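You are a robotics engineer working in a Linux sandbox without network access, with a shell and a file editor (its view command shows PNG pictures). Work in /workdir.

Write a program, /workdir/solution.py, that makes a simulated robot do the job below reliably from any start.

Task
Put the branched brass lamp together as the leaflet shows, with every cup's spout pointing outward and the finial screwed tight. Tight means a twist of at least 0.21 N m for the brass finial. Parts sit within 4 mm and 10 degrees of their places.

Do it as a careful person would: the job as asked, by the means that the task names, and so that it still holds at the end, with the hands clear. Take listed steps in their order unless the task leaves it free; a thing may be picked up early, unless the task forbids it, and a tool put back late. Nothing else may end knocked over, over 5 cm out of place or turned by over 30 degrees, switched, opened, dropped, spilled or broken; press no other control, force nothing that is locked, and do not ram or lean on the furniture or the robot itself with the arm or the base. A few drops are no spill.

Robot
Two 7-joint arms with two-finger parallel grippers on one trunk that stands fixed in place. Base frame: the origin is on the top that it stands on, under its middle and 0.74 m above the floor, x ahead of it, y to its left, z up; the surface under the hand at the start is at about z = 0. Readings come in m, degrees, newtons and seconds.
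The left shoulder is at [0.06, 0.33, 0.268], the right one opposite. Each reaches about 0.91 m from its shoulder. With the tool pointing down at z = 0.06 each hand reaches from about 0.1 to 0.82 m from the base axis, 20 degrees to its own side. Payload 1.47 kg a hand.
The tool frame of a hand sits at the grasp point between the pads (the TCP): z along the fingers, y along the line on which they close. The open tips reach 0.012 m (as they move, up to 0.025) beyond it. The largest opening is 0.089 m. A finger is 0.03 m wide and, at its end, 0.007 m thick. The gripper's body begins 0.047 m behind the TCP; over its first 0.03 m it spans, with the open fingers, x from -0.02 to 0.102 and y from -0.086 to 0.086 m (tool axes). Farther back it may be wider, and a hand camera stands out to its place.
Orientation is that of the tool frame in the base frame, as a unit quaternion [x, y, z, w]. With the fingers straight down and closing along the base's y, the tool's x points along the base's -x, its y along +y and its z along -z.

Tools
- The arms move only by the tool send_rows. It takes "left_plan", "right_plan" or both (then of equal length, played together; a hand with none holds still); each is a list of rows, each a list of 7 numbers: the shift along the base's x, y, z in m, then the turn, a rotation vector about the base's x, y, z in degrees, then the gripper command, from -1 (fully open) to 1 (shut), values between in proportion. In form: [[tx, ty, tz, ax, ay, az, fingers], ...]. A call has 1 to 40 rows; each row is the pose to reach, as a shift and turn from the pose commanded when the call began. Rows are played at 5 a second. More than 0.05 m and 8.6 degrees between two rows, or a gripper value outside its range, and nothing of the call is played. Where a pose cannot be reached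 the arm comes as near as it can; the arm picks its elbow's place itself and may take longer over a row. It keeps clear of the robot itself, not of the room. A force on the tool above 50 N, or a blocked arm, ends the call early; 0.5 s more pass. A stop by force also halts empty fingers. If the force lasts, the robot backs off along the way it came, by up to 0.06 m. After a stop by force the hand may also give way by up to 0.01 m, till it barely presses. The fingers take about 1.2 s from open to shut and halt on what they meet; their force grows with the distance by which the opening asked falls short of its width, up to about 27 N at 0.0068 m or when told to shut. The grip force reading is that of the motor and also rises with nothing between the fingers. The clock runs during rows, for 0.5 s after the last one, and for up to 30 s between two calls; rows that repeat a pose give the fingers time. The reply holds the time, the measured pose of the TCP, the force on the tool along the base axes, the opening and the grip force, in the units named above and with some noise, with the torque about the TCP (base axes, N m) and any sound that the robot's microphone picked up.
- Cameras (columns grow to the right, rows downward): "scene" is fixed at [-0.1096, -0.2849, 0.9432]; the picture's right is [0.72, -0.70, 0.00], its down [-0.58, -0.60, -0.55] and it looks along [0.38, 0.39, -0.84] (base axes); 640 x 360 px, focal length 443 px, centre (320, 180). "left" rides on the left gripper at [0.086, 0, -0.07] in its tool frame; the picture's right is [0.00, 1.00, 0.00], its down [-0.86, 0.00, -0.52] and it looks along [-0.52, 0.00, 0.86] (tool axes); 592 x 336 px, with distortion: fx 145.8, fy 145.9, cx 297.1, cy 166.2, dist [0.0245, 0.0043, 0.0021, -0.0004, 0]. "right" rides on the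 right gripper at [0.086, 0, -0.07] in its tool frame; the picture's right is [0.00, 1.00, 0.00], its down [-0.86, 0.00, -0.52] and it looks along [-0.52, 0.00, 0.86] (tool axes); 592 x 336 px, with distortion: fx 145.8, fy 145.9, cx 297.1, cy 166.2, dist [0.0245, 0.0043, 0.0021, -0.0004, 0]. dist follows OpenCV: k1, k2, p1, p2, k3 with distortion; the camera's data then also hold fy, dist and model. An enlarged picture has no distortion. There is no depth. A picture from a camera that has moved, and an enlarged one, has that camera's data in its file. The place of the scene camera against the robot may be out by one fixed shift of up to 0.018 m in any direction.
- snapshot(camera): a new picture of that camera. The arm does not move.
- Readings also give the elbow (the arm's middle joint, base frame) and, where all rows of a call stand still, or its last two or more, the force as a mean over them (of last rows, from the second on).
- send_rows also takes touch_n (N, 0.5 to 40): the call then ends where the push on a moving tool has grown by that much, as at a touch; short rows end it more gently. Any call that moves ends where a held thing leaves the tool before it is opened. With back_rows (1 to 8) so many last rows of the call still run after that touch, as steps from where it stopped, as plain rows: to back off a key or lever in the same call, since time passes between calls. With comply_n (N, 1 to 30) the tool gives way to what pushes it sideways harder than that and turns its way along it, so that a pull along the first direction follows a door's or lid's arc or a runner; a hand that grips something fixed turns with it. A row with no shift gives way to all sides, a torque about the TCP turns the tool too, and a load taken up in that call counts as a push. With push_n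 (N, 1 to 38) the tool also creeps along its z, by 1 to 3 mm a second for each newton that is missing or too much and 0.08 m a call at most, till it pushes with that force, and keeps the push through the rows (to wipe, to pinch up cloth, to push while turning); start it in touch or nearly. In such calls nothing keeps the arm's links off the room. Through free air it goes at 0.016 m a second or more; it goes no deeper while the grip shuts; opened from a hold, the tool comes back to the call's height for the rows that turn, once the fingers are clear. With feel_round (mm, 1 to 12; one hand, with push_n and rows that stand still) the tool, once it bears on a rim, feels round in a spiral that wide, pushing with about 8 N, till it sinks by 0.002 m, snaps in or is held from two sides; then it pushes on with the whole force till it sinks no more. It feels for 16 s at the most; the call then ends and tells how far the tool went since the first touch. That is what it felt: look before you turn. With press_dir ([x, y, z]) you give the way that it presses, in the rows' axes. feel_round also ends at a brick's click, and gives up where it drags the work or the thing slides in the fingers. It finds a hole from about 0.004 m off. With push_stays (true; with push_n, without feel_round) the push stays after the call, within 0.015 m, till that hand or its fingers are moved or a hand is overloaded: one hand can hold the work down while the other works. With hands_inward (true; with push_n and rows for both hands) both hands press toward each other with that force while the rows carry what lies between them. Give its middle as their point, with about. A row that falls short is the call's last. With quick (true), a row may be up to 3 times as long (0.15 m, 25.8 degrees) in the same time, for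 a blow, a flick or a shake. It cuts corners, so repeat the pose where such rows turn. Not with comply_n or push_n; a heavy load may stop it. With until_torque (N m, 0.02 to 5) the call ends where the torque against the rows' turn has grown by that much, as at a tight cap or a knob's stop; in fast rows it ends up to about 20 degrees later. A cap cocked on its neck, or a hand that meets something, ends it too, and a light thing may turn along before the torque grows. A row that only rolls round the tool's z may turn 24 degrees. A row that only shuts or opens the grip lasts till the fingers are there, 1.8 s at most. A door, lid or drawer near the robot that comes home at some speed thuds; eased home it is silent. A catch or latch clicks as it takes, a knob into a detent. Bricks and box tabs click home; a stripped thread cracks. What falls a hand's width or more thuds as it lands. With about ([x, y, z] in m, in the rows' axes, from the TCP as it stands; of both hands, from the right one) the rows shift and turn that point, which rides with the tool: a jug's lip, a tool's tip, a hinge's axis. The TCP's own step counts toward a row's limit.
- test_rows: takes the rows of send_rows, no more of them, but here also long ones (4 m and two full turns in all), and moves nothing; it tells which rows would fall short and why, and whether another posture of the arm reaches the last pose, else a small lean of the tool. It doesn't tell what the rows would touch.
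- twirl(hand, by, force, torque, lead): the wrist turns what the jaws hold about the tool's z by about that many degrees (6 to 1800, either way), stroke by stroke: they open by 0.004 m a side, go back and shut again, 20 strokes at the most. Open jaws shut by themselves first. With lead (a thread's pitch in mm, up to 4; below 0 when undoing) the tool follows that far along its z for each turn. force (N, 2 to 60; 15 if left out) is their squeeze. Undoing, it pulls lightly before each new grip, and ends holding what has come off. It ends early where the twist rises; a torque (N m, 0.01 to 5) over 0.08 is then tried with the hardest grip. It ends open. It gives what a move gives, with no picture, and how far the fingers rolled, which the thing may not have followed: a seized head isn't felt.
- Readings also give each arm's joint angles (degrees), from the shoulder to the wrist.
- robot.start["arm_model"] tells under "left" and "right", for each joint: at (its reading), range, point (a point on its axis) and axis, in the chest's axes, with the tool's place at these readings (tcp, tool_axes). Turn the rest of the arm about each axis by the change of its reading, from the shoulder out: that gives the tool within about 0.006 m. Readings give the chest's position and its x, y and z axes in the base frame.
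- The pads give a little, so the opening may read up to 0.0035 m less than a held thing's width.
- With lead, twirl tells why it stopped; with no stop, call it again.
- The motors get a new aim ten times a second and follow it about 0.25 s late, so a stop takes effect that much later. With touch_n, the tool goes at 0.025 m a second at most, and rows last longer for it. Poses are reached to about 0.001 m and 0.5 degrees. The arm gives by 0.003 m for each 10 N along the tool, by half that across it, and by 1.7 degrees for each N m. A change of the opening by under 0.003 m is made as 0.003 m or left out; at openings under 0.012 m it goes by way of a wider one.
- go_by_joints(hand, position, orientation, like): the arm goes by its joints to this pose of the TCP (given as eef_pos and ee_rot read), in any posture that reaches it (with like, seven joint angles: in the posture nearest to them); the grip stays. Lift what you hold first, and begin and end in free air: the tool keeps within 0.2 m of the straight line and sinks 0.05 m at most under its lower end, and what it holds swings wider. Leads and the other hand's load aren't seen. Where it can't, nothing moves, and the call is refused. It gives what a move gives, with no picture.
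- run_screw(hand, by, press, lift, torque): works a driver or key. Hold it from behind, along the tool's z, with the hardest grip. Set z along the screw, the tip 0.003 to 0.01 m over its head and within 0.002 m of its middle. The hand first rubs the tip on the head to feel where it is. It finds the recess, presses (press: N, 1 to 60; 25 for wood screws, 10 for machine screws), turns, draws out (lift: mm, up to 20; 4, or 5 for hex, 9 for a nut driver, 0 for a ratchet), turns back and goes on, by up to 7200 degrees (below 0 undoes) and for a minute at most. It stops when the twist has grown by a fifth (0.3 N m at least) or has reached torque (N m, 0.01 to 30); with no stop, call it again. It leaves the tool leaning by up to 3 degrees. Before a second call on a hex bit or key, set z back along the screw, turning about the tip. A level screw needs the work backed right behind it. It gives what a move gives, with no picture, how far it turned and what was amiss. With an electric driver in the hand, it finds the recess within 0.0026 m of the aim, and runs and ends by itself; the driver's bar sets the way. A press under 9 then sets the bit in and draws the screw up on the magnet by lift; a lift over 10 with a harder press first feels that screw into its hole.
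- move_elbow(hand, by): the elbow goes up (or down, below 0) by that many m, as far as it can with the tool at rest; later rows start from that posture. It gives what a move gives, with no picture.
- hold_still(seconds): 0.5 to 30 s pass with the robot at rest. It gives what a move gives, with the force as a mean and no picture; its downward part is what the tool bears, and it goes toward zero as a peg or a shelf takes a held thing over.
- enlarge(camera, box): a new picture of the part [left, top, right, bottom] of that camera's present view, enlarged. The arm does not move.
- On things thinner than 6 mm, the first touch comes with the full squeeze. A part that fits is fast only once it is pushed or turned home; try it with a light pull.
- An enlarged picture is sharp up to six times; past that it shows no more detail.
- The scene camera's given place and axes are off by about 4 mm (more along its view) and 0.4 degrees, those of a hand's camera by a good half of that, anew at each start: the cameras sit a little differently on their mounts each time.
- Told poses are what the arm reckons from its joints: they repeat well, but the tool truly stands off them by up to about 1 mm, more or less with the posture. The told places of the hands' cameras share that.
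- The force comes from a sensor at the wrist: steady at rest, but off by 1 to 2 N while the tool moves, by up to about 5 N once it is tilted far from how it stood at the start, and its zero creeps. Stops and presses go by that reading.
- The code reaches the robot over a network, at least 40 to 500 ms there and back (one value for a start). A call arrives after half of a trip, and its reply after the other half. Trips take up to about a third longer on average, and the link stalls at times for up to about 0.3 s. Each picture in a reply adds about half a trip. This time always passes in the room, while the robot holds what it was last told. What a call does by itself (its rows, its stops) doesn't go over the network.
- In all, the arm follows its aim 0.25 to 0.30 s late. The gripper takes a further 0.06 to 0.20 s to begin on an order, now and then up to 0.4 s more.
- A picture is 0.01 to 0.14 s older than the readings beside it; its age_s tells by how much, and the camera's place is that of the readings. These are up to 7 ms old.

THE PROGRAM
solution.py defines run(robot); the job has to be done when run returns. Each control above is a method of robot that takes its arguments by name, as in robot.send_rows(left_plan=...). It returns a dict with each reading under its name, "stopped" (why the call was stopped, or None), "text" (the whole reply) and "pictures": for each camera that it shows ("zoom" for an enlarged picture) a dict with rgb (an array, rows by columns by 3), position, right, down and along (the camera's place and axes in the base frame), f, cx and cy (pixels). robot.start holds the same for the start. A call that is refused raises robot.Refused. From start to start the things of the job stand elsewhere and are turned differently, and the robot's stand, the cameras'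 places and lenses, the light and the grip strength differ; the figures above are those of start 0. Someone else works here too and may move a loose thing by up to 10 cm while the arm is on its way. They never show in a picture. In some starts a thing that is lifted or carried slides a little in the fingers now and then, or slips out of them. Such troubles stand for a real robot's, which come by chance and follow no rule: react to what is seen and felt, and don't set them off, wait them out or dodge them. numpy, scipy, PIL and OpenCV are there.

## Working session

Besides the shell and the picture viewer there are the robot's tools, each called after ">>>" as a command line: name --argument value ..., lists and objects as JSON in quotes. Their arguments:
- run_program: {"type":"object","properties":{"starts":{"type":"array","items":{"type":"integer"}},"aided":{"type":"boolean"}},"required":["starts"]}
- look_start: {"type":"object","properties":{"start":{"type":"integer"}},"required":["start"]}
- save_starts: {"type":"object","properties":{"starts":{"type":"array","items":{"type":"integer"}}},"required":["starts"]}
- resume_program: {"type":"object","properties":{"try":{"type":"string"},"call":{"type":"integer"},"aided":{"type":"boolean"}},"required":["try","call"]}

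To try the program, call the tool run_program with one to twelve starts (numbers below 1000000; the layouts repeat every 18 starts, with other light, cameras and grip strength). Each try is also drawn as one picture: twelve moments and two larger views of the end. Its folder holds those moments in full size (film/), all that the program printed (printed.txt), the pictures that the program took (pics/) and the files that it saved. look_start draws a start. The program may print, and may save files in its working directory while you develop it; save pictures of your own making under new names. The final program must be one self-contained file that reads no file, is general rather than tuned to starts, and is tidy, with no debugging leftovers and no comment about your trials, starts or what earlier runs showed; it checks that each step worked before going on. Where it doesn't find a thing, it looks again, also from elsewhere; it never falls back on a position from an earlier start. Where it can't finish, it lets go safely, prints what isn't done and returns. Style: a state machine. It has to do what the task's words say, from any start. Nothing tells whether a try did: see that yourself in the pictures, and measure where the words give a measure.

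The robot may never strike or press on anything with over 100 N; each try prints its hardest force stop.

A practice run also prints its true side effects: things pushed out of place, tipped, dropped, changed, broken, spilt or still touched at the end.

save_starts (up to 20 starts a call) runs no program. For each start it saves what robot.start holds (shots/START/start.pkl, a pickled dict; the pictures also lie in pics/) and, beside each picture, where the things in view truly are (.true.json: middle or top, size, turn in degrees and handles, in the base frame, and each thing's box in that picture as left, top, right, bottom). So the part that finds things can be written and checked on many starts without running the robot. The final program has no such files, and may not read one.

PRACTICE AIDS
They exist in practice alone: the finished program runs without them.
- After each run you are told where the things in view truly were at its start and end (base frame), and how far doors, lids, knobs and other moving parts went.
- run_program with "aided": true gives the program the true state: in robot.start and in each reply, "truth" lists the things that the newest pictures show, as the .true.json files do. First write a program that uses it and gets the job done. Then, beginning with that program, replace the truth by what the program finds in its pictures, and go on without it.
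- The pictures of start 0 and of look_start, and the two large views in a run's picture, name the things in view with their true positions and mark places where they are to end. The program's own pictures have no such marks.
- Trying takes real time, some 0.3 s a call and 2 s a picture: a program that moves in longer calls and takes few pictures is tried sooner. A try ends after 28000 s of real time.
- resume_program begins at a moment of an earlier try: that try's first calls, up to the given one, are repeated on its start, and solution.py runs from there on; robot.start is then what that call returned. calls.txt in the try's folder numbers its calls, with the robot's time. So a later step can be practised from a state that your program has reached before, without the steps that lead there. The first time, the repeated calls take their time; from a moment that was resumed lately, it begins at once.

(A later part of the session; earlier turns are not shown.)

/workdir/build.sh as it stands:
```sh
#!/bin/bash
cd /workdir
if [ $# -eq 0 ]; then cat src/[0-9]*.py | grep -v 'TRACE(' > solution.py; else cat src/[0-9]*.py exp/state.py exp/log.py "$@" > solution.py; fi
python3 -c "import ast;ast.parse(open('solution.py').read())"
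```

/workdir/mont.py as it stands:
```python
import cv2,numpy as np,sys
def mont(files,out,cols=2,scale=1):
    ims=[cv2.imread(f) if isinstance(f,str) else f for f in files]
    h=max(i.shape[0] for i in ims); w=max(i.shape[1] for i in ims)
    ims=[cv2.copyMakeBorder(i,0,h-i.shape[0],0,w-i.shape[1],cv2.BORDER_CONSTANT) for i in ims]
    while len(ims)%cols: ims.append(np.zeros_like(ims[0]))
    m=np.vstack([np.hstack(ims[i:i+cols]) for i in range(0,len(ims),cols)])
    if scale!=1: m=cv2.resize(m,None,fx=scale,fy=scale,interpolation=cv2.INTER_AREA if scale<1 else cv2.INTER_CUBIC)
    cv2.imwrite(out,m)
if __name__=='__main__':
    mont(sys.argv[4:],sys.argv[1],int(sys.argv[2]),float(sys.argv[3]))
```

```bash
cd /workdir; cat dev.py t22.py; cat t26.py
```

```text
import glob,os,sys,time
for _f in sorted(glob.glob('/workdir/src/[0-9]*.py')): exec(compile(open(_f).read(),_f,'exec'))
import pickle
exec(open('/workdir/exp/state.py').read())
TRACE=lambda *a:None
from mont import mont
np.set_printoptions(precision=4,suppress=True,linewidth=200)
def load(run,name='log.pkl'): return pickle.load(open(glob.glob(f'/workdir/runs/{run}*')[0]+'/'+name,'rb'))
def told(pic):
    return Pose(pic['position'],Rotation.from_matrix(np.array([pic['right'],pic['down'],pic['along']]).T).as_matrix())
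def draw(view,items,im=None,gain=1.3,up=1,others=()):
    if im is None:
        im=np.clip(view.rgb[:,:,::-1]*float(gain),0,255).astype(np.uint8)
        if up!=1: im=cv2.resize(im,None,fx=up,fy=up,interpolation=cv2.INTER_CUBIC)
    for shape,pose in items:
        e=Edges(view,shape,pose,0.001,others)
        ok=(e.strength*np.exp(-.5*(e.offset/1.3)**2)).max(1)>.2 if len(e.points) else []
        for p,k in zip(e.pixels,ok):
            cv2.circle(im,tuple(int(x) for x in np.round(((p+.5)*up-.5)*16)),16,(255,255,0) if k else (0,0,255),-1,cv2.LINE_AA,4)
    return im
def ortho(view,o,ex,ey,xr,yr,res=0.0001,grid=0.005,gain=1.0):
    xs=np.arange(xr[0],xr[1],res); ys=np.arange(yr[1],yr[0],-res)
    P=np.array(o)+xs[None,:,None]*np.array(ex)+ys[:,None,None]*np.array(ey)
    uv=view.project(P)[0].astype(np.float32)
    im=cv2.remap(np.clip(view.rgb[:,:,::-1]*float(gain),0,255).astype(np.uint8),uv,None,cv2.INTER_CUBIC)
    if grid:
        ov=im.copy()
        for x in np.arange(np.ceil(xr[0]/grid),xr[1]/grid)*grid:
            u=int(round((x-xr[0])/res)); cv2.line(ov,(u,0),(u,im.shape[0]),(255,255,255),1)
            for I in (im,ov): cv2.putText(I,'%d'%round(x*1e3),(u+1,12),0,.35,(0,255,255),1)
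        for y in np.arange(np.ceil(yr[0]/grid),yr[1]/grid)*grid:
            v=int(round((yr[1]-y)/res)); cv2.line(ov,(0,v),(im.shape[1],v),(255,255,255),1)
            for I in (im,ov): cv2.putText(I,'%d'%round(y*1e3),(1,v-2),0,.35,(0,255,255),1)
        im=cv2.addWeighted(im,.7,ov,.3,0)
    return im
def toolpose(l,h=None):
    h=h or l['hand']; return Pose(l['r'][h+'_eef_pos'],Rotation.from_quat(l['r'][h+'_ee_rot']).as_matrix())
from scipy.optimize import least_squares
def shapefit(make,v0,obs,prior=1.0,rounds=3,free=None,reach=0.0015):
    """obs: list of (views, pose, doubt or None, key); fits shape parameters and poses."""
    v=np.array(v0,float); v0=v.copy(); poses=[o[1] for o in obs]
    for rd in range(rounds):
        rows=[]
        for i,(views,_,D,key) in enumerate(obs):
            sh=make(v,key); shs=[make(v+0.05*np.eye(len(v))[j],key) for j in range(len(v))]
            if D is not None and rd==0: poses[i]=fit(views,sh,poses[i],D).pose
            for w in views:
                e=Edges(w,sh,poses[i],reach,count=500)
                if not len(e.points): continue
                def pts(s):
                    en=poses[i](s.points[sh.edges[e.edge]]); return en[:,0]+e.share[:,None]*(en[:,1]-en[:,0])
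                Js=np.array([((pts(s)-e.points)*e.pull).sum(1)/0.05 for s in shs]).T
                Jp=np.zeros((len(Js),6*len(obs)))
                if D is not None: Jp[:,6*i:6*i+6]=np.c_[e.pull,np.cross(e.points-poses[i](sh.middle),e.pull)]@D
                rows.append((np.c_[Js*prior,Jp],e.offset,e.strength))
        J=np.vstack([r[0] for r in rows]); off=np.vstack([r[1] for r in rows]); st=np.vstack([r[2] for r in rows])**2
        x=np.zeros(J.shape[1]); x0=np.r_[(v-v0)/prior,np.zeros(6*len(obs))]
        for wd in np.geomspace(4 if rd==0 else 2,1.2,15):
            miss=off-(J@x)[:,None]; W=st*np.exp(-.5*(miss/wd)**2); W/=W.sum(1,keepdims=True)+.1
            x+=np.linalg.solve(.25/wd**2*(J.T*W.sum(1))@J+np.eye(len(x)),.25/wd**2*(W*miss).sum(1)@J-(x+x0))
        for i,(views,_,D,key) in enumerate(obs):
            if D is not None:
                s=D@x[len(v)+6*i:len(v)+6*i+6]; poses[i]=poses[i].turned(Rotation.from_rotvec(s[3:]).as_matrix(),poses[i](make(v,key).middle)).shifted(s[:3])
        v=v+x[:len(v)]*prior
    print('rms',np.sqrt((W*miss**2).sum()/W.sum()),'inl',(W.sum(1)>.3).mean())
    return v,poses
def calib(ls):
    o=[]
    for l in ls:
        v=View(l['pic'],MOUNT); f=fit([v],fingers(l['r'][l['hand']+'_width']),Pose(),spread([.003,.003,.005],[.1,.1,.2],MOUNT.R),tries=100)
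        C=MOUNT.inv()*f.pose.inv()*MOUNT; print('calib',l['hand'],l['tag'],C.p*1e3,Rotation.from_matrix(C.R).as_rotvec(degrees=True),round(f.found,2),f.count); o.append(C)
    return o
def views(run,start=None):
    d=glob.glob(f'/workdir/runs/{run}*' if start is None else f'/workdir/runs/{run}_start{start}')[0]
    out=[]
    for n,l in enumerate(pickle.load(open(d+'/views.pkl','rb'))):
        tool=Pose(*l['tool']); v=View(cv2.imread(d+'/v%03d.png'%n)[:,:,::-1].copy(),l['f'],l['centre'],tool,Pose(*l['mount']),l['width'])
        v.load=[(KINDS[l['held'][0]].shape,tool*Pose(*l['held'][1]))] if l.get('held') else []; v.info=l; v.number=n; out.append(v)
    return out
def truths(s):
    import json
    d={}
    for f in glob.glob(f'/workdir/shots/{s%18}/pics/*.true.json'):
        for t in json.load(open(f))['things']: d[(t['name'],tuple(t['centre']))]=t
    return list(d.values())
def calibrated(run,s,rot=False):
    V=views(run,s); F=np.array([t for t in truths(s) if 'foot' in t['name']][0]['centre'])*[1,1,0]
    for k in (0,8):
        v=V[k]; w=v.info['width']; keep=v.fingers; v.fingers=[]
        f=fit([v],fingers(w),v.tool,spread([.003,.003,.005],[.1,.1,.3],v.camera.R),tries=100); v.fingers=keep
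        mount=f.pose.inv()*v.camera; A=[];b=[]
        for u in V[k+5:k+8]:
            u.camera=u.tool*mount
            g=fit([u],FOOT.shape,Pose(F),spread(.004,[.5,.5,0]))
            A.append(np.c_[np.eye(3),np.cross(g.pose.p-u.tool.p,u.tool.R.T).T]); b.append(g.pose.p)
        A=np.vstack(A+[np.c_[np.zeros((3,3)),np.eye(3)*.1]]); b=np.concatenate(b+[np.zeros(3)])
        x=np.linalg.lstsq(A,b,rcond=None)[0]
        if rot: mount=mount.turned(Rotation.from_rotvec(x[3:]).as_matrix(),np.zeros(3))
        for u in V[k:k+8]: u.camera=u.tool*mount
    return V,F
def rundir(run,s): return glob.glob(f'/workdir/runs/{run}*_start{s}')[0]
class FakeRobot:
    Refused=KeyError
    def __init__(self,start): self.start=start
def offline(run,s,k=-1):
    d=rundir(run,s); job=Job(FakeRobot(pickle.load(open(d+'/start.pkl','rb'))))
    st=pickle.load(open(d+'/states.pkl','rb')); state=load_state(job,st[k][1]); return job,state
def mm(v): return np.round(np.asarray(v)*1e3,1)
def put(hand,joints):
    p,R=hand.chain.forward(joints)[:2]; r=hand.link.readings; hand.bias=np.zeros(3)
    r[hand.name+'_joint angles']=list(joints); r[hand.name+'_eef_pos']=p[0]; r[hand.name+'_ee_rot']=Rotation.from_matrix(R[0]).as_quat()
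from dev import *
from collections import Counter
def why(job,t):
    for hand in job.arms.hands:
        sp=job.arms.space(hand); G=grips(t.kind); C=Counter(); ex={}
        for st in stances(hand,[t.pose*g.pose for g in G],np.array([g.price for g in G])):
            g=G[st.number]; h=t.kind.holds.index(g.hold)
            if not only_pads_touch(t.kind,g): C[h,'pads']+=1; continue
            w=g.hold.width+JAW_ROOM
            f,b=next(sp.hand_gaps(st.pose,w))
            r='fingers' if f<.0012 else 'body' if b<.0032 else 'arm' if sp.arm_gap(st.joints)<.0048 else 'wayup' if sp.crowding(st.pose,st.joints,w)==np.inf else 'OK'
            C[h,r]+=1
            if r=='OK': ex.setdefault(h,[]).append((float(round(st.price+sp.crowding(st.pose,st.joints,w),1)),g.family[1:],round(g.lean),np.round(st.joints)))
        print(' ',hand.name,sorted(C.items()))
        for h in ex: print('     ',h,*sorted(ex[h],key=lambda e:e[0])[:1])
if __name__=='__main__':
  for run,s in [('016',11),('016',12),('016',0)]:
    job,state=offline(run,s,-1); T=job.table
    for t in T.loose(job.to_do[0]):
        print(s,t.kind.name,mm(t.middle)); why(job,t)
        low=t.points[:,2].min(); fl=job.arms.space(job.hand).floor(t.middle)
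        if low<fl: t.pose=t.pose.shifted((fl-low)*UP); print(' lifted',mm(fl-low)); why(job,t)
  print(job.hand.chain.low,job.hand.chain.high)
from t25 import *
from t22 import why
ims=[]
def plan(job,t):
    im=np.zeros((400,400,3),np.uint8)
    P=np.vstack([np.c_[o.pose(fine(o.kind)),np.full(len(fine(o.kind)),o is t)] for o in job.table.things if np.linalg.norm(level(o.middle-t.middle))<.3 and o.kind is not WALL]); P=P[P[:,2]<.2]; P=P[np.argsort(P[:,2])]
    for x,y,z,me in P:
        u,v=int(200-(y-t.middle[1])*2000),int(200-(x-t.middle[0])*2000); g=int(min(255,50+z*5000))
        if 0<=u<400 and 0<=v<400: cv2.circle(im,(u,v),2 if me else 3,(0,g,g) if me else (g,g,g),-1)
    return im
for seed in eval(sys.argv[2]):
    job,rng=case(KINDS[sys.argv[1]],seed); t=job.table.loose(KINDS[sys.argv[1]])[0]
    print(seed,mm(t.middle),round(t.pose.tilt),'spout up',round(t.pose.R[2,0],2)); why(job,t); ims.append(plan(job,t)); cv2.putText(ims[-1],str(seed),(5,20),0,.7,(0,0,255),2)
while len(ims)%4: ims.append(ims[0]*0)
cv2.imwrite('m0.png',np.vstack([np.hstack(ims[i:i+4]) for i in range(0,len(ims),4)]))
```

```bash
cd /workdir; ./build.sh exp/e0.py; export OMP_NUM_THREADS=1; (timeout 500 python3 t25.py finial 'range(0,16)' v > o1.txt 2>&1 &) ; timeout 500 python3 t25.py dish 'range(0,14)' > o2.txt 2>&1; sleep 20; cut -c1-230 o1.txt; cut -c1-230 o2.txt
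```

```text
seed 0 [ 366 -393   17] tilt 109 yaw 123 -> 2
  finial     right  1.4s [ 366 -393   17] 109 123 p2.1 lean  29 az    6 q [ -9  11   0 137  -6  61 -10] h0 [11.  -0.  20.6] -> tilt 90 [ 473 -495   15] p0.2 lean  10 az  -30 q [-22  17   0 129   2  44   7]
  finial     right  0.6s [ 473 -495   15] 91 62 p5.5 lean  41 az  -28 q [-25  44   1  89   4  88   3] h0 [-0.   0.  19.2] -> tilt 0 [ 532 -515   32] p1.9 lean -50 az   90 q [ -44   49    6   86   33   82 -144]
  finial     right  0.1s [ 532 -515   32] 0 119 p0.4 lean  -0 az  -46 q [-21  25   0 120  -1  36  25] h0 [-0.  -0.  15.6] -> lamp  p0.1 lean  -0 az   60 q [ 62 -11   0 124   0  67   2]
seed 1 [ 417 -274   16] tilt 110 yaw 157 -> 2
  finial     right  3.3s [ 417 -274   16] 110 157 p1.4 lean  10 az   24 q [ 14   8  -1 142 -13  39   0] h0 [ 8.  -0.  15.6] -> tilt 90 [ 501 -406   15] p0.6 lean  30 az -120 q [-27  17   6 135  53  36  53]
  finial     right  0.8s [ 501 -406   15] 90 -29 p4.9 lean  40 az   58 q [  9  31  -5 113 -33  65 -32] h0 [-0.  -0.  19.2] -> tilt 0 [ 551 -456   32] p1.9 lean -50 az -105 q [ 11  39  -7 105 -46  66 141]
  finial     right  0.1s [ 551 -456   32] 0 91 p0.4 lean   0 az  -14 q [-15  24   0 120   0  36  -1] h0 [ 0.   0.  15.6] -> lamp  p0.0 lean   0 az   45 q [ 55   8   0 103   0  69  10]
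seed 2 [ 396 -367   16] tilt 109 yaw 123 -> 2
  finial     right  1.4s [ 396 -367   16] 109 123 p1.5 lean  29 az   95 q [  7   5  -2 149 -46  42 -49] h0 [ 8.  -0.  15.6] -> tilt 90 [ 463 -494   15] p0.2 lean  10 az  -30 q [-23  16   0 131   2  43   6]
  finial     right  0.6s [ 463 -494   15] 91 55 p5.6 lean  41 az  -29 q [-26  42   1  92   5  87   3] h0 [ 0.   0.  19.2] -> tilt 0 [ 513 -534   32] p1.9 lean -50 az   75 q [ -49   42    7  100   40   72 -143]
  finial     right  0.1s [ 513 -534   32] 1 -120 p0.5 lean  -1 az  -45 q [-24  23   0 123  -1  33  21] h0 [-0.  -0.  15.6] -> lamp  p0.1 lean   0 az   60 q [ 62 -11   0 124   0  67   2]
seed 3 [ 411 -336   36] tilt 0 yaw 9 -> 0
  finial     right  0.1s [ 411 -336   36] 0 9 p1.1 lean  -0 az    9 q [ -1   1   0 154   1  25 -11] h0 [-0.   0.  15.6] -> lamp  p0.0 lean  -0 az   45 q [ 55   1   0 111   0  68  10]
seed 4 [ 324 -215   25] tilt 72 yaw -141 -> 1
  finial     left   3.0s [ 324 -215   25] 72 -141 p3.6 lean  22 az -108 q [ 73  49  -4  75 -15  70 -32] h0 [-0.  -0.  19.2] -> tilt 0 [ 122 -129   32] p2.1 lean -50 az  165 q [  60   43    5   97   33   79 -148]
  finial     left   0.2s [ 122 -129   32] 0 149 p0.7 lean  -0 az  -61 q [ 82  18   0 130   0  32  21] h0 [ 0.  -0.  15.6] -> lamp  p0.0 lean   0 az  -30 q [ 42 -13   0 126   0  67  12]
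seed 5 [ 379 -315   12] tilt 111 yaw -86 -> 2
  finial     right  2.9s [ 379 -315   12] 111 -86 p2.5 lean   9 az   -8 q [  2   3   0 148   2  38   8] h0 [ 0.  -0.  19.2] -> tilt 90 [ 497 -327   15] p0.9 lean  30 az  120 q [ 17  13  -6 141 -62  31 -53]
  finial     right  0.8s [ 497 -327   15] 91 30 p5.0 lean  41 az  -61 q [-17  33   4 109  28  70  30] h0 [ 0.   0.  19.2] -> tilt 0 [ 527 -377   31] p1.9 lean -50 az   90 q [ -32   36    6  109   44   68 -145]
  finial     right  0.1s [ 527 -377   31] 0 149 p0.5 lean  -0 az  -16 q [ -6  19   0 129   0  32  10] h0 [-0.  -0.  15.6] -> lamp  p0.1 lean  -0 az   60 q [ 69   6   0 105   0  69   9]
seed 6 [ 415 -284   17] tilt 109 yaw 164 -> 2
  finial     right  3.9s [ 415 -284   17] 109 164 p1.6 lean  19 az -111 q [  3   1   3 155  51  22  69] h0 [ 0.   0.  15.6] -> tilt 90 [ 572 -307   15] p0.3 lean  -0 az   60 q [  1  24   0 121   0  35 -59]
  finial     right  0.8s [ 572 -307   15] 91 -30 p5.7 lean  41 az   61 q [ 18  46  -5  87 -25  79 -35] h0 [-0.  -0.  19.2] -> tilt 0 [ 572 -396   31] p1.9 lean -50 az -105 q [ 17  44  -7  96 -41  72 141]
  finial     right  0.1s [ 572 -396   31] 1 151 p0.4 lean  -0 az  -14 q [ -8  26   0 118   0  36   6] h0 [ 0.   0.  15.6] -> lamp  p0.0 lean  -0 az   45 q [ 55   8   0 103   0  69  10]
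seed 7 [ 407 -362   19] tilt 90 yaw 14 -> 2
  finial     right  1.7s [ 407 -362   19] 90 14 p1.3 lean  20 az  -74 q [-13   4   2 149  34  38  35] h0 [ 8.  -0.  15.6] -> tilt 90 [ 530 -394   15] p0.1 lean  20 az  -30 q [-11  28   1 111   7  59  16]
  finial     right  0.7s [ 530 -394   15] 91 60 p5.2 lean  41 az  -29 q [-15  48   2  82  10  89  13] h0 [ 0.   0.  19.2] -> tilt 0 [ 560 -393   31] p1.9 lean -50 az   90 q [ -32   42    7  100   42   71 -142]
  finial     right  0.1s [ 560 -393   31] 0 179 p0.4 lean   0 az  -31 q [ -7  24   0 121   0  35  24] h0 [ 0.  -0.  15.6] -> lamp  p0.0 lean   0 az   45 q [ 54  -4   0 117   0  67   9]
seed 8 [ 424 -281   20] tilt 90 yaw -175 -> 3
  finial     right  2.4s [ 424 -281   20] 90 -175 p0.8 lean   0 az   96 q [  6   7   0 144  -1  36 -90] h0 [-0.  -0.  15.6] -> tilt 90 [ 571 -330   15] p0.3 lean  -0 az   60 q [ -1  24   0 121   0  35 -61]
  finial     right  1.2s [ 571 -330   15] 91 148 p0.4 lean  11 az   60 q [  5  27  -3 115 -14  43 -47] h0 [-0.   0.  15.6] -> tilt 90 [ 520 -430   16] p0.1 lean  10 az   -0 q [-11  23   0 121  -3  46 -10]
  finial     right  0.6s [ 520 -430   16] 91 88 p6.9 lean  41 az   -2 q [-8 49 -1 80 -6 92 -5] h0 [ 0.   0.  19.2] -> tilt 0 [ 571 -381   31] p1.9 lean -50 az   90 q [ -31   42    7   99   42   70 -141]
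  finial     right  0.1s [ 571 -381   31] 1 -119 p0.3 lean   1 az   31 q [ -6  26   0 118   0  37 -36] h0 [ 0.  -0.  15.6] -> lamp  p0.0 lean  -0 az   45 q [ 52   2   0 109   0  68   7]
seed 10 [ 405 -361   18] tilt 97 yaw -1 -> 2
  finial     right  4.2s [ 405 -361   18] 97 -1 p2.4 lean  13 az   31 q [  3   7  -1 143 -16  40 -17] h0 [ 0.  -0.  19.2] -> tilt 90 [ 513 -446   16] p1.1 lean  20 az  120 q [ -3  14  -8 140 -46  18 -88]
  finial     right  0.8s [ 513 -446   16] 90 -157 p5.1 lean  40 az  -63 q [-27  42   3  93  19  81  28] h0 [-0.  -0.  19.2] -> tilt 0 [ 563 -395   31] p1.9 lean -50 az   90 q [ -32   42    7   99   41   71 -141]
  finial     right  0.1s [ 563 -395   31] 1 90 p0.4 lean   1 az  -15 q [ -8  25   0 119   1  37   7] h0 [-0.  -0.  15.6] -> lamp  p0.0 lean  -0 az   45 q [ 55   1   0 111   0  68  10]
seed 11 [ 436 -306   16] tilt 109 yaw -61 -> 3
  finial     right  1.2s [ 436 -306   16] 109 -61 p1.1 lean  29 az   51 q [ 16  15  -2 134 -28  54 -18] h0 [ 8.  -0.  15.6] -> tilt 90 [ 563 -375   15] p0.1 lean  10 az   30 q [ -3  26  -1 115  -7  47 -29]
  finial     right  1.1s [ 563 -375   15] 90 -61 p0.3 lean  10 az   29 q [ -2  27  -2 115  -8  47 -26] h0 [ 0.   0.  15.6] -> tilt 90 [ 563 -455   16] p0.1 lean  10 az  -60 q [-17  29   2 111   8  47  38]
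  finial     right  0.8s [ 563 -455   16] 90 -149 p5.0 lean  40 az  -61 q [-26  51   4  76  18  87  31] h0 [ 0.   0.  19.2] -> tilt 0 [ 564 -425   31] p1.9 lean -50 az   90 q [ -35   45    7   95   39   74 -141]
  finial     right  0.1s [ 564 -425   31] 1 61 p0.4 lean  -1 az   31 q [-11  25   0 119   1  36 -42] h0 [ 0.  -0.  15.6] -> lamp  p0.0 lean   0 az   60 q [ 60   6   0 105   0  69   0]
seed 12 [ 426 -263   19] tilt 91 yaw -47 -> 1
  finial     right  1.6s [ 426 -263   19] 91 -47 p5.5 lean  41 az   47 q [ 21  29  -2 114 -15  75 -18] h0 [-0.   0.  19.2] -> tilt 0 [ 573 -266   31] p1.9 lean -50 az  105 q [ -18   44    7   96   41   72 -140]
  finial     right  0.1s [ 573 -266   31] 1 89 p0.4 lean  -0 az  -16 q [  7  26   0 118  -1  36  24] h0 [ 0.  -0.  15.6] -> lamp  p0.0 lean   0 az   45 q [ 56   1   0 111   0  68  11]
seed 13 [ 405 -367   20] tilt 90 yaw 126 -> 1
  finial     right  1.0s [ 405 -367   20] 90 126 p5.5 lean  40 az   38 q [  6  25  -2 122 -18  71 -20] h0 [ 0.  -0.  19.2] -> tilt 0 [ 506 -382   32] p2.0 lean -50 az   90 q [ -33   34    5  113   44   68 -147]
  finial     right  0.1s [ 506 -382   32] 1 120 p0.6 lean   1 az  -45 q [ -7  16   0 133   1  32  37] h0 [ 0.   0.  15.6] -> lamp  p0.1 lean  -0 az   45 q [ 57 -17   0 130   0  67  13]
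seed 14 [ 439 -312   16] tilt 110 yaw 90 -> 2
  finial     right  1.2s [ 439 -312   16] 110 90 p1.0 lean  20 az   69 q [  9  14  -2 134 -18  50 -47] h0 [ 8.  -0.  15.6] -> tilt 90 [ 573 -314   15] p0.3 lean   0 az  -60 q [  4  24   0 121   0  35  64]
  finial     right  0.9s [ 573 -314   15] 91 28 p5.3 lean  41 az  -58 q [-15  44   5  90  27  76  34] h0 [-0.   0.  19.2] -> tilt 0 [ 573 -275   31] p1.9 lean -50 az  105 q [ -18   44    7   95   40   73 -141]
  finial     right  0.1s [ 573 -275   31] 1 -89 p0.4 lean  -0 az  -14 q [  6  26   0 118   1  36  20] h0 [ 0.   0.  15.6] -> lamp  p0.0 lean  -0 az   60 q [ 60   6   0 105   0  69   0]
seed 15 [ 375 -359   20] tilt 90 yaw 109 -> 2
  finial     right  1.6s [ 375 -359   20] 90 109 p1.7 lean  20 az   17 q [  3   8  -1 142 -14  49  -5] h0 [ 8.  -0.  15.6] -> tilt 90 [ 495 -441   15] p0.5 lean  20 az -120 q [-27  16   5 135  36  32  67]
  finial     right  0.8s [ 495 -441   15] 92 -30 p6.3 lean  41 az   58 q [  6  30  -5 116 -38  63 -31] h0 [-0.   0.  19.2] -> tilt 0 [ 554 -401   31] p1.9 lean -50 az   90 q [ -33   42    7  100   41   72 -142]
  finial     right  0.1s [ 554 -401   31] 1 0 p0.5 lean  -1 az   45 q [ -8  23   0 123   0  33 -53] h0 [-0.   0.  15.6] -> lamp  p0.1 lean  -0 az   45 q [ 57 -17   0 130   0  67  13]
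finial [(0, 1), (1, 3), (2, 9), (3, 2)]
seed 1 [ 400 -125   16] tilt 179 yaw -20 -> -3
  bead       right  5.6s [ 427 -216   12] 0 0 p1.4 lean   0 az   60 q [ 17   7   0 147   0  26 -43] h0 [ 0.   0.  19.3] -> tilt 0 [ 570 -277    8] p0.5 lean   0 az    0 q [  6  26   0 118   0  36   6]
  PUSH dish right 3s [ 400 -125   16] way -90 tip [400.7 -59.4  18.7] p6.5 lean  25 az  -30 q [ 25  21   3 123  25  52  40] -> [ 400 -161   16] tilt 180
  PUSH dish right 3s [ 400 -161   16] way 90 tip [ 400.7 -220.9   23.1] p6.5 lean  25 az  -60 q [  3   8   2 142  32  46  40] -> [ 400 -126   16] tilt 180
  PUSH dish right 4s [ 400 -126   16] way -90 tip [400.7 -63.5  23.1] p6.5 lean  25 az    0 q [ 30  26   2 113  13  63  23] -> [ 400 -161   16] tilt 180
  PUSH dish right 3s [ 400 -161   16] way 120 tip [ 429.2 -210.5   23.1] p6.6 lean  25 az  -60 q [  4  12   3 136  31  47  42] -> [ 383 -130   16] tilt 180
  PUSH dish left 4s [ 383 -130   16] way -30 tip [327.5 -98.6  23.1] p5.8 lean  25 az -120 q [ 70  33  -4 103 -20  61 -41] -> [ 412 -148   17] tilt 172
  PUSH dish right 4s [ 412 -148   17] way 150 tip [ 444.9 -166.8   27.3] p6.8 lean  25 az  -30 q [ 12  21   2 121  19  58  31] -> [ 383 -130   16] tilt 180
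seed 4 [ 491 -242   38] tilt 140 yaw 96 -> -3
  bead       right  5.8s [ 436 -237   12] 0 0 p2.0 lean  -0 az  -30 q [ 15   7   0 147   0  26  45] h0 [ 8.  -0.  19.3] -> tilt 0 [ 571 -349    8] p0.6 lean  -0 az   30 q [ -3  25   0 120   0  35 -33]
  finial     right  3.7s [ 441 -307   35] 0 0 p0.6 lean  10 az   30 q [  6  11  -1 138  -6  40 -20] h0 [-0.   0.  15.6] -> tilt 0 [ 511 -430   32] p0.1 lean  10 az   -0 q [-11  23   0 120  -3  47 -10]
  PUSH dish right 4s [ 491 -242   38] way 180 tip [ 548.9 -242.9   68.9] p5.6 lean  -0 az  -60 q [ 10  16   0 121   0  43  70] -> [ 453 -241   16] tilt 180
  PUSH dish right 4s [ 453 -241   16] way 90 tip [ 453.1 -305.3   23.1] p6.0 lean  25 az    0 q [  3  23   0 118   1  64   2] -> [ 453 -206   16] tilt 180
  PUSH dish right 3s [ 453 -206   16] way 120 tip [ 486.  -262.8   23.1] p5.8 lean  25 az  -30 q [  0  26   2 114  14  63  23] -> [ 435 -175   16] tilt 180
  PUSH dish right 3s [ 435 -175   16] way 150 tip [ 491.  -207.7   23. ] p7.2 lean  -0 az   90 q [ 16  14   0 133   0  33 -74] -> [ 405 -158   16] tilt 180
  PUSH dish left 4s [ 405 -158   16] way -30 tip [ 356.  -129.7   23.1] p5.6 lean  25 az -120 q [ 69  40  -4  92 -19  65 -44] -> [ 435 -175   16] tilt 180
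seed 6 [ 372 -129   16] tilt 179 yaw 147 -> -3
  bead       right  5.4s [ 427 -216   12] 0 0 p1.4 lean   0 az   60 q [ 17   7   0 147   0  26 -43] h0 [ 0.   0.  19.3] -> tilt 0 [ 572 -276    8] p0.5 lean   0 az    0 q [  6  26   0 118   0  36   6]
  PUSH dish left 3s [ 372 -129   16] way -30 tip [317.9 -98.3  18.6] p5.5 lean  25 az -120 q [ 71  33  -4 104 -20  61 -40] -> [ 401 -146   21] tilt 164
  PUSH dish right 3s [ 401 -146   21] way 150 tip [ 443.5 -170.9   25. ] p7.2 lean  25 az    0 q [ 17  25   1 114   8  65  13] -> [ 372 -129   16] tilt 180
  PUSH dish right 3s [ 372 -129   16] way -30 tip [ 323.3 -101.5   23. ] p6.4 lean  -0 az   30 q [ 41  -1   0 154   0  28  11] -> [ 401 -146   21] tilt 164
  PUSH dish right 3s [ 401 -146   21] way 150 tip [ 443.5 -170.9   25.1] p7.3 lean  25 az  -30 q [ 11  21   2 122  19  58  30] -> [ 372 -129   16] tilt 180
  PUSH dish left 4s [ 372 -129   16] way -30 tip [ 323.3 -101.5   23. ] p5.6 lean  25 az -150 q [ 73  26  -5 116 -32  46 -58] -> [ 401 -146   21] tilt 164
  PUSH dish right 4s [ 401 -146   21] way 150 tip [ 443.  -170.5   25.1] p7.4 lean  25 az  -60 q [  8  15   3 132  32  46  46] -> [ 372 -129   16] tilt 180
seed 9 [ 420 -154   29] tilt 153 yaw -176 -> -3
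  PUSH dish right 4s [ 420 -154   29] way 90 tip [ 420.1 -224.7   48.5] p6.9 lean  25 az  -30 q [  6  13   1 128  17  60  26] -> [ 420 -119   21] tilt 157
  PUSH dish right 4s [ 420 -119   21] way 90 tip [ 420.4 -190.5   38.6] p7.4 lean  -0 az   60 q [ 21   2   0 146   0  32 -39] -> [420 -83  14] tilt 180
  PUSH dish right 5s [420 -83  14] way 30 tip [ 370.3 -112.1   21.2] p8.9 lean  25 az  -60 q [ 21   7   3 144  41  39  49] -> [449 -65  75] tilt 161
  PUSH dish right 4s [449 -65  75] way -120 tip [463. -43.  89.] p6.2 lean  -0 az  120 q [ 36  13   0 121   0  46 -85] -> [433 -96  41] tilt 172
  PUSH dish right 4s [433 -96  41] way 90 tip [ 433.  -151.3   50.8] p8.8 lean  25 az  -90 q [ 14   3   2 145  47  34  67] -> [435 -60  20] tilt 159
  PUSH dish left 6s [435 -60  20] way 90 tip [ 435.4 -127.7   25.8] p8.6 lean  25 az -120 q [ 63  46  -5  80 -20  67 -51] -> [435 -26  21] tilt 155
  PUSH dish left 6s [435 -26  21] way 60 tip [402.3 -84.2  28.1] p8.0 lean  25 az  -90 q [ 59  43  -3  84 -12  75 -28] -> [454   4  31] tilt 145
seed 10 [ 422 -171   16] tilt 179 yaw -71 -> -3
  bead       right  6.1s [ 437 -256   12] 0 0 p1.5 lean  10 az   45 q [ 14  10  -1 140  -8  39 -25] h0 [ 8.  -0.  21.5] -> tilt 0 [ 564 -257    8] p0.1 lean  10 az   15 q [  9  30   0 109  -1  51  -5]
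  PUSH dish right 4s [ 422 -171   16] way -90 tip [ 422.8 -107.8   23.3] p7.8 lean  -0 az    0 q [ 31  10   0 138   0  31  31] -> [ 422 -206   16] tilt 180
  PUSH dish right 4s [ 422 -206   16] way 120 tip [ 450.8 -254.5   23. ] p5.7 lean  25 az   30 q [ 15  23  -1 118  -7  63 -11] -> [ 405 -175   16] tilt 180
  PUSH dish right 4s [ 405 -175   16] way 0 tip [ 342.7 -175.8   23.1] p6.8 lean  -0 az   60 q [ 29  -6   0 159   0  27 -31] -> [ 440 -175   16] tilt 180
  PUSH dish right 4s [ 440 -175   16] way 150 tip [ 489.7 -204.3   23.1] p6.7 lean  25 az    0 q [ 13  31   1 105   6  69  10] -> [ 410 -158   16] tilt 180
  PUSH dish right 4s [ 410 -158   16] way -30 tip [ 348.9 -123.    18.5] p7.0 lean  25 az  -90 q [ 27  -1   3 157  64  24  60] -> [ 440 -175   16] tilt 180
  PUSH dish right 4s [ 440 -175   16] way 150 tip [ 489.8 -204.3   23. ] p6.7 lean  25 az  -30 q [  6  27   2 112  16  62  28] -> [ 410 -158   16] tilt 180
seed 13 [ 390 -163   17] tilt 180 yaw 58 -> -3
  PUSH dish right 4s [ 390 -163   17] way -120 tip [ 419.  -114.4   24.2] p5.8 lean  -0 az  -60 q [ 31   9   0 140   0  31  91] -> [ 373 -193   16] tilt 180
  bead       right  5.9s [ 380 -292   12] 0 0 p1.9 lean  10 az   45 q [  9   1   0 153 -10  35 -27] h0 [ 8.  -0.  21.5] -> tilt 0 [ 515 -341    8] p0.2 lean  10 az  -15 q [ -3  22   0 123   3  45  11]
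  PUSH dish right 4s [ 373 -193   16] way -120 tip [ 401.5 -144.6   23.1] p6.5 lean  -0 az  -30 q [ 28   5   0 146   0  29  59] -> [ 355 -224   16] tilt 180
  PUSH dish left 4s [ 355 -224   16] way 30 tip [ 299.1 -256.8   23.1] p5.7 lean  -0 az  -30 q [68 44  0 84  0 52 38] -> [ 386 -206   16] tilt 180
  PUSH dish right 4s [ 386 -206   16] way -120 tip [ 414.4 -157.5   23. ] p7.0 lean  -0 az  -60 q [ 26   6   0 145   0  29  86] -> [ 368 -236   16] tilt 180
  PUSH dish right 4s [ 368 -236   16] way 120 tip [ 402.1 -295.    18.4] p6.8 lean  25 az    0 q [  4  16   0 130   2  59   3] -> [ 351 -206   16] tilt 180
  PUSH dish right 4s [ 351 -206   16] way 30 tip [ 288.4 -242.7   18.4] p6.8 lean  25 az  -30 q [  8  -3   0 156  20  49  22] -> [ 381 -189   16] tilt 180
dish [(-3, 6), (0, 8)]
```

```bash
cd /workdir; grep -E '^ *[0-9]+\.[0-9] #' runs/018_start16/log.txt | awk '$1>4170 && $1<4420' | grep -vE 'fit (arm|cup|hub|foot|tray|thick|slim|ring|dish)' | cut -c1-200; grep -n -i 'drop' runs/*/printed.txt | grep -v 018 | head; ls runs/017_start1 | grep -v '^v'
```

```text
4170.2 #3498    entry off [ 0.1 -0.1 -7.6] [ 0.  -0.1  0. ] short 0.4 F [-0.3 -0.6 -1. ] M [ 0.07 -0.02  0.02]
4175.6 #3500    call send_rows {'touch_n': 3} [353.9  90.9 216.5] F [-0.2, -0.4, -0.8] M [0.05, 0.0, 0.02] w 0.0237 | row 5: TOUCH 
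4177.0 #3501    call send_rows {'touch_n': 3} [354.1  90.6 216.5] F [-0.1, -0.5, -0.8] M [0.05, 0.0, 0.02] w 0.0237 | row 2: TOUCH 
4177.0 #3501    seated off [-0.1  0.1 -0.3] [ 0.2 -0.  -0. ] short 0.0 F [-0.1 -0.5 -0.8] M [0.05 0.   0.02]
4177.0 #3501 STATE let_go right dish 17 cpu 0.4 
4180.4 #3505 STATE choose right dish 18 cpu 0.1 
4180.4 #3505 STATE pick right bead 18 cpu 1.0 price 1.2 lean -0 az 60 q [ 14.   5.  -0. 150.  -0.  25. -46.] at [ 420.6 -241.4   12. ] tilt 0 hold 0
4189.9 #3510    fit bead [396] found 0.89 n 95 [ 422.6 -242.2   11.6] moved [ 2.  -0.8 -0.4] [ 0.  -0.  -0.1]
4189.9 #3510    fit finial [396] found 0.97 n 38 [ 426.5 -312.2   35.5] moved [ 0.5 -0.1 -0.2] [-0.1 -0.   0.1]
4198.0 #3515    regard bead 397 found 1.00 n 144 grip [-0.5 -0.  20.3] moved [-0.6 -0.   0.6] [-0.  -0.4 -0. ] w 27.6
4198.0 #3515 STATE carry right bead 18 cpu 0.3 
4198.0 #3515 DROP bead [ 422.1 -242.5   62.8]
4200.0 #3516 PRINT carry: dropped the bead
4200.0 #3516 STATE recover right bead 18 cpu 0.0 
4201.8 #3517    call hold_still {'seconds': 1} [ 421.9 -241.1   91.2] F [-0.2, -0.4, 0.8] M [0.05, -0.01, 0.02] w 0.0335 |  
4206.5 #3519 STATE survey right bead 18 cpu 0.0 
4263.6 #3602    fit finial [401, 398] found 0.85 n 177 [ 425.9 -312.2   35.1] moved [-0.6  0.  -0.4] [ 0.   0.  -0.4]
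4263.6 #3602    fit bead [404, 405, 400] found 0.51 n 257 [352.1  90.  214.8] moved [ 1.1 -0.5 -1.2] [ 0.4  0.6 -0.4]
4263.6 #3602    find 0.99 (0.9, 'bead') [ 446.7 -247.2   10.4] tilt 0 yaw 0
4263.6 #3602 STATE choose right bead 18 cpu 6.7 
4263.6 #3602 STATE pick right bead 18 cpu 1.0 price 1.7 lean 10 az 15 q [ 12.  12.  -0. 136.  -1.  41.  -2.] at [ 446.7 -247.2   12. ] tilt 0 hold 0
4288.3 #3610    fit bead [406] found 0.96 n 101 [ 446.1 -246.6   11.6] moved [-0.6  0.6 -0.4] [ 0.  -0.   0.1]
4288.3 #3610    fit finial [406] found 0.98 n 106 [ 425.4 -312.1   35.1] moved [-0.5  0.1 -0.6] [-0.1  0.2 -0.2]
4296.4 #3615    regard bead 407 found 1.00 n 159 grip [ 7.5 -0.  22.1] moved [-0.1 -0.   0.2] [ 0.  -0.2  0.2] w 28.9
4296.4 #3615 STATE carry right bead 18 cpu 0.3 
4301.7 #3617 STATE thread right bead 18 cpu 0.1 price 0.1 lean 10 az 15 q [52. 13.  0. 97.  6. 77. 36.]
4303.9 #3620    regard bead 408 found 0.99 n 159 grip [ 7.4  0.  22.3] moved [-0.1  0.   0.2] [-0.2  0.1  0.3] w 28.9
4306.3 #3623    regard bead 409 found 0.99 n 159 grip [ 7.3 -0.  22.4] moved [-0. -0.  0.] [0.2 0.1 0.3] w 28.9
4306.3 #3623    fit tip of the rod [408, 409] found 0.96 n 116 [352.8  89.7 219.7] moved [ 1.8 -0.8 -0.8] [-0.  0. -0.]
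4311.5 #3626    call send_rows {'touch_n': 2.5} [349.5  89.6 263.8] F [-1.3, -1.2, 0.4] M [0.09, 0.03, 0.01] w 0.0289 | row 6: TOUCH 
4313.2 #3627    call send_rows {'touch_n': 2.5} [349.6  89.8 259.6] F [-0.7, -0.7, 0.3] M [0.09, -0.01, 0.0] w 0.0289 | row 4: TOUCH 
4314.3 #3628    entry off [-0.2  0.  -6.9] [-0.2  0.1 -0.1] short 1.1 F [-0.4 -0.5  0.5] M [ 0.09 -0.02  0.01]
4318.1 #3630    call send_rows {'touch_n': 3} [349.3  89.8 238. ] F [-0.2, -1.0, 1.6] M [0.15, -0.01, 0.01] w 0.0289 | row 5: TOUCH 
4319.2 #3631    seated off [-0.5  0.1 -0.4] [-0.1  0.1 -0.1] short 0.0 F [-0.6 -1.5  3.6] M [0.14 0.01 0.  ]
4319.2 #3631 STATE let_go right bead 18 cpu 0.2 
4322.4 #3634    fit bead [410] found 0.91 n 144 [353.7  89.9 216.1] moved [0.9 0.2 0.1] [ 0.  -0.1 -0.6]
4322.4 #3634 STATE choose right bead 19 cpu 0.1 
4322.4 #3634 STATE pick right finial 19 cpu 0.4 price 1.0 lean -0 az -31 q [  3.   4.  -0. 150.  -1.  26.  34.] at [ 425.4 -312.1   35.1] tilt 0 hold 0
4330.5 #3638    fit finial [411] found 0.91 n 113 [ 425.7 -310.7   34.5] moved [ 0.3  1.4 -0.5] [0.1 0.  0.1]
4338.3 #3643    regard finial 412 found 0.98 n 134 grip [-2.   0.  17.3] moved [-1.   0.   1.4] [-0.  -1.   0.1] w 31.6
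4338.3 #3643 STATE carry right finial 19 cpu 0.3 
4338.3 #3643 DROP finial [ 424.4 -310.3   62.9]
4340.4 #3644 PRINT carry: dropped the finial
4340.4 #3644 STATE recover right finial 19 cpu 0.0 
4342.2 #3645    call hold_still {'seconds': 1} [ 426.3 -310.6   96.1] F [-0.1, -0.7, 1.0] M [0.09, 0.02, 0.02] w 0.0372 |  
4347.1 #3647 STATE survey right finial 19 cpu 0.0 
4402.3 #3731    fit bead [419, 420, 415] found 0.85 n 251 [352.2  91.  215.3] moved [ 0.1  0.4 -0.9] [-0.3  0.1 -0.3]
4402.3 #3731    fit finial [420, 416, 417] found 0.27 n 358 [350.3  89.3 254.2] moved [-0.8 -1.1 -1.5] [ 0.4  0.3 -2.1]
4402.3 #3731    find 0.87 (0.78, 'finial') [ 425.3 -313.5   32.5] tilt 0 yaw -0
4402.3 #3731    find 0.87 (0.78, 'finial') [ 425.3 -313.5   32.5] tilt 0 yaw -0
4402.3 #3731 STATE choose right finial 19 cpu 6.4 
4402.3 #3731 STATE pick right finial 19 cpu 0.1 price 1.0 lean -0 az 15 q [  3.   3.   0. 151.   0.  26. -13.] at [ 425.3 -313.5   35.7] tilt 0 hold 0
calls.txt
film
film.png
log.txt
pics
printed.txt
solution.py
start.pkl
states.pkl
```

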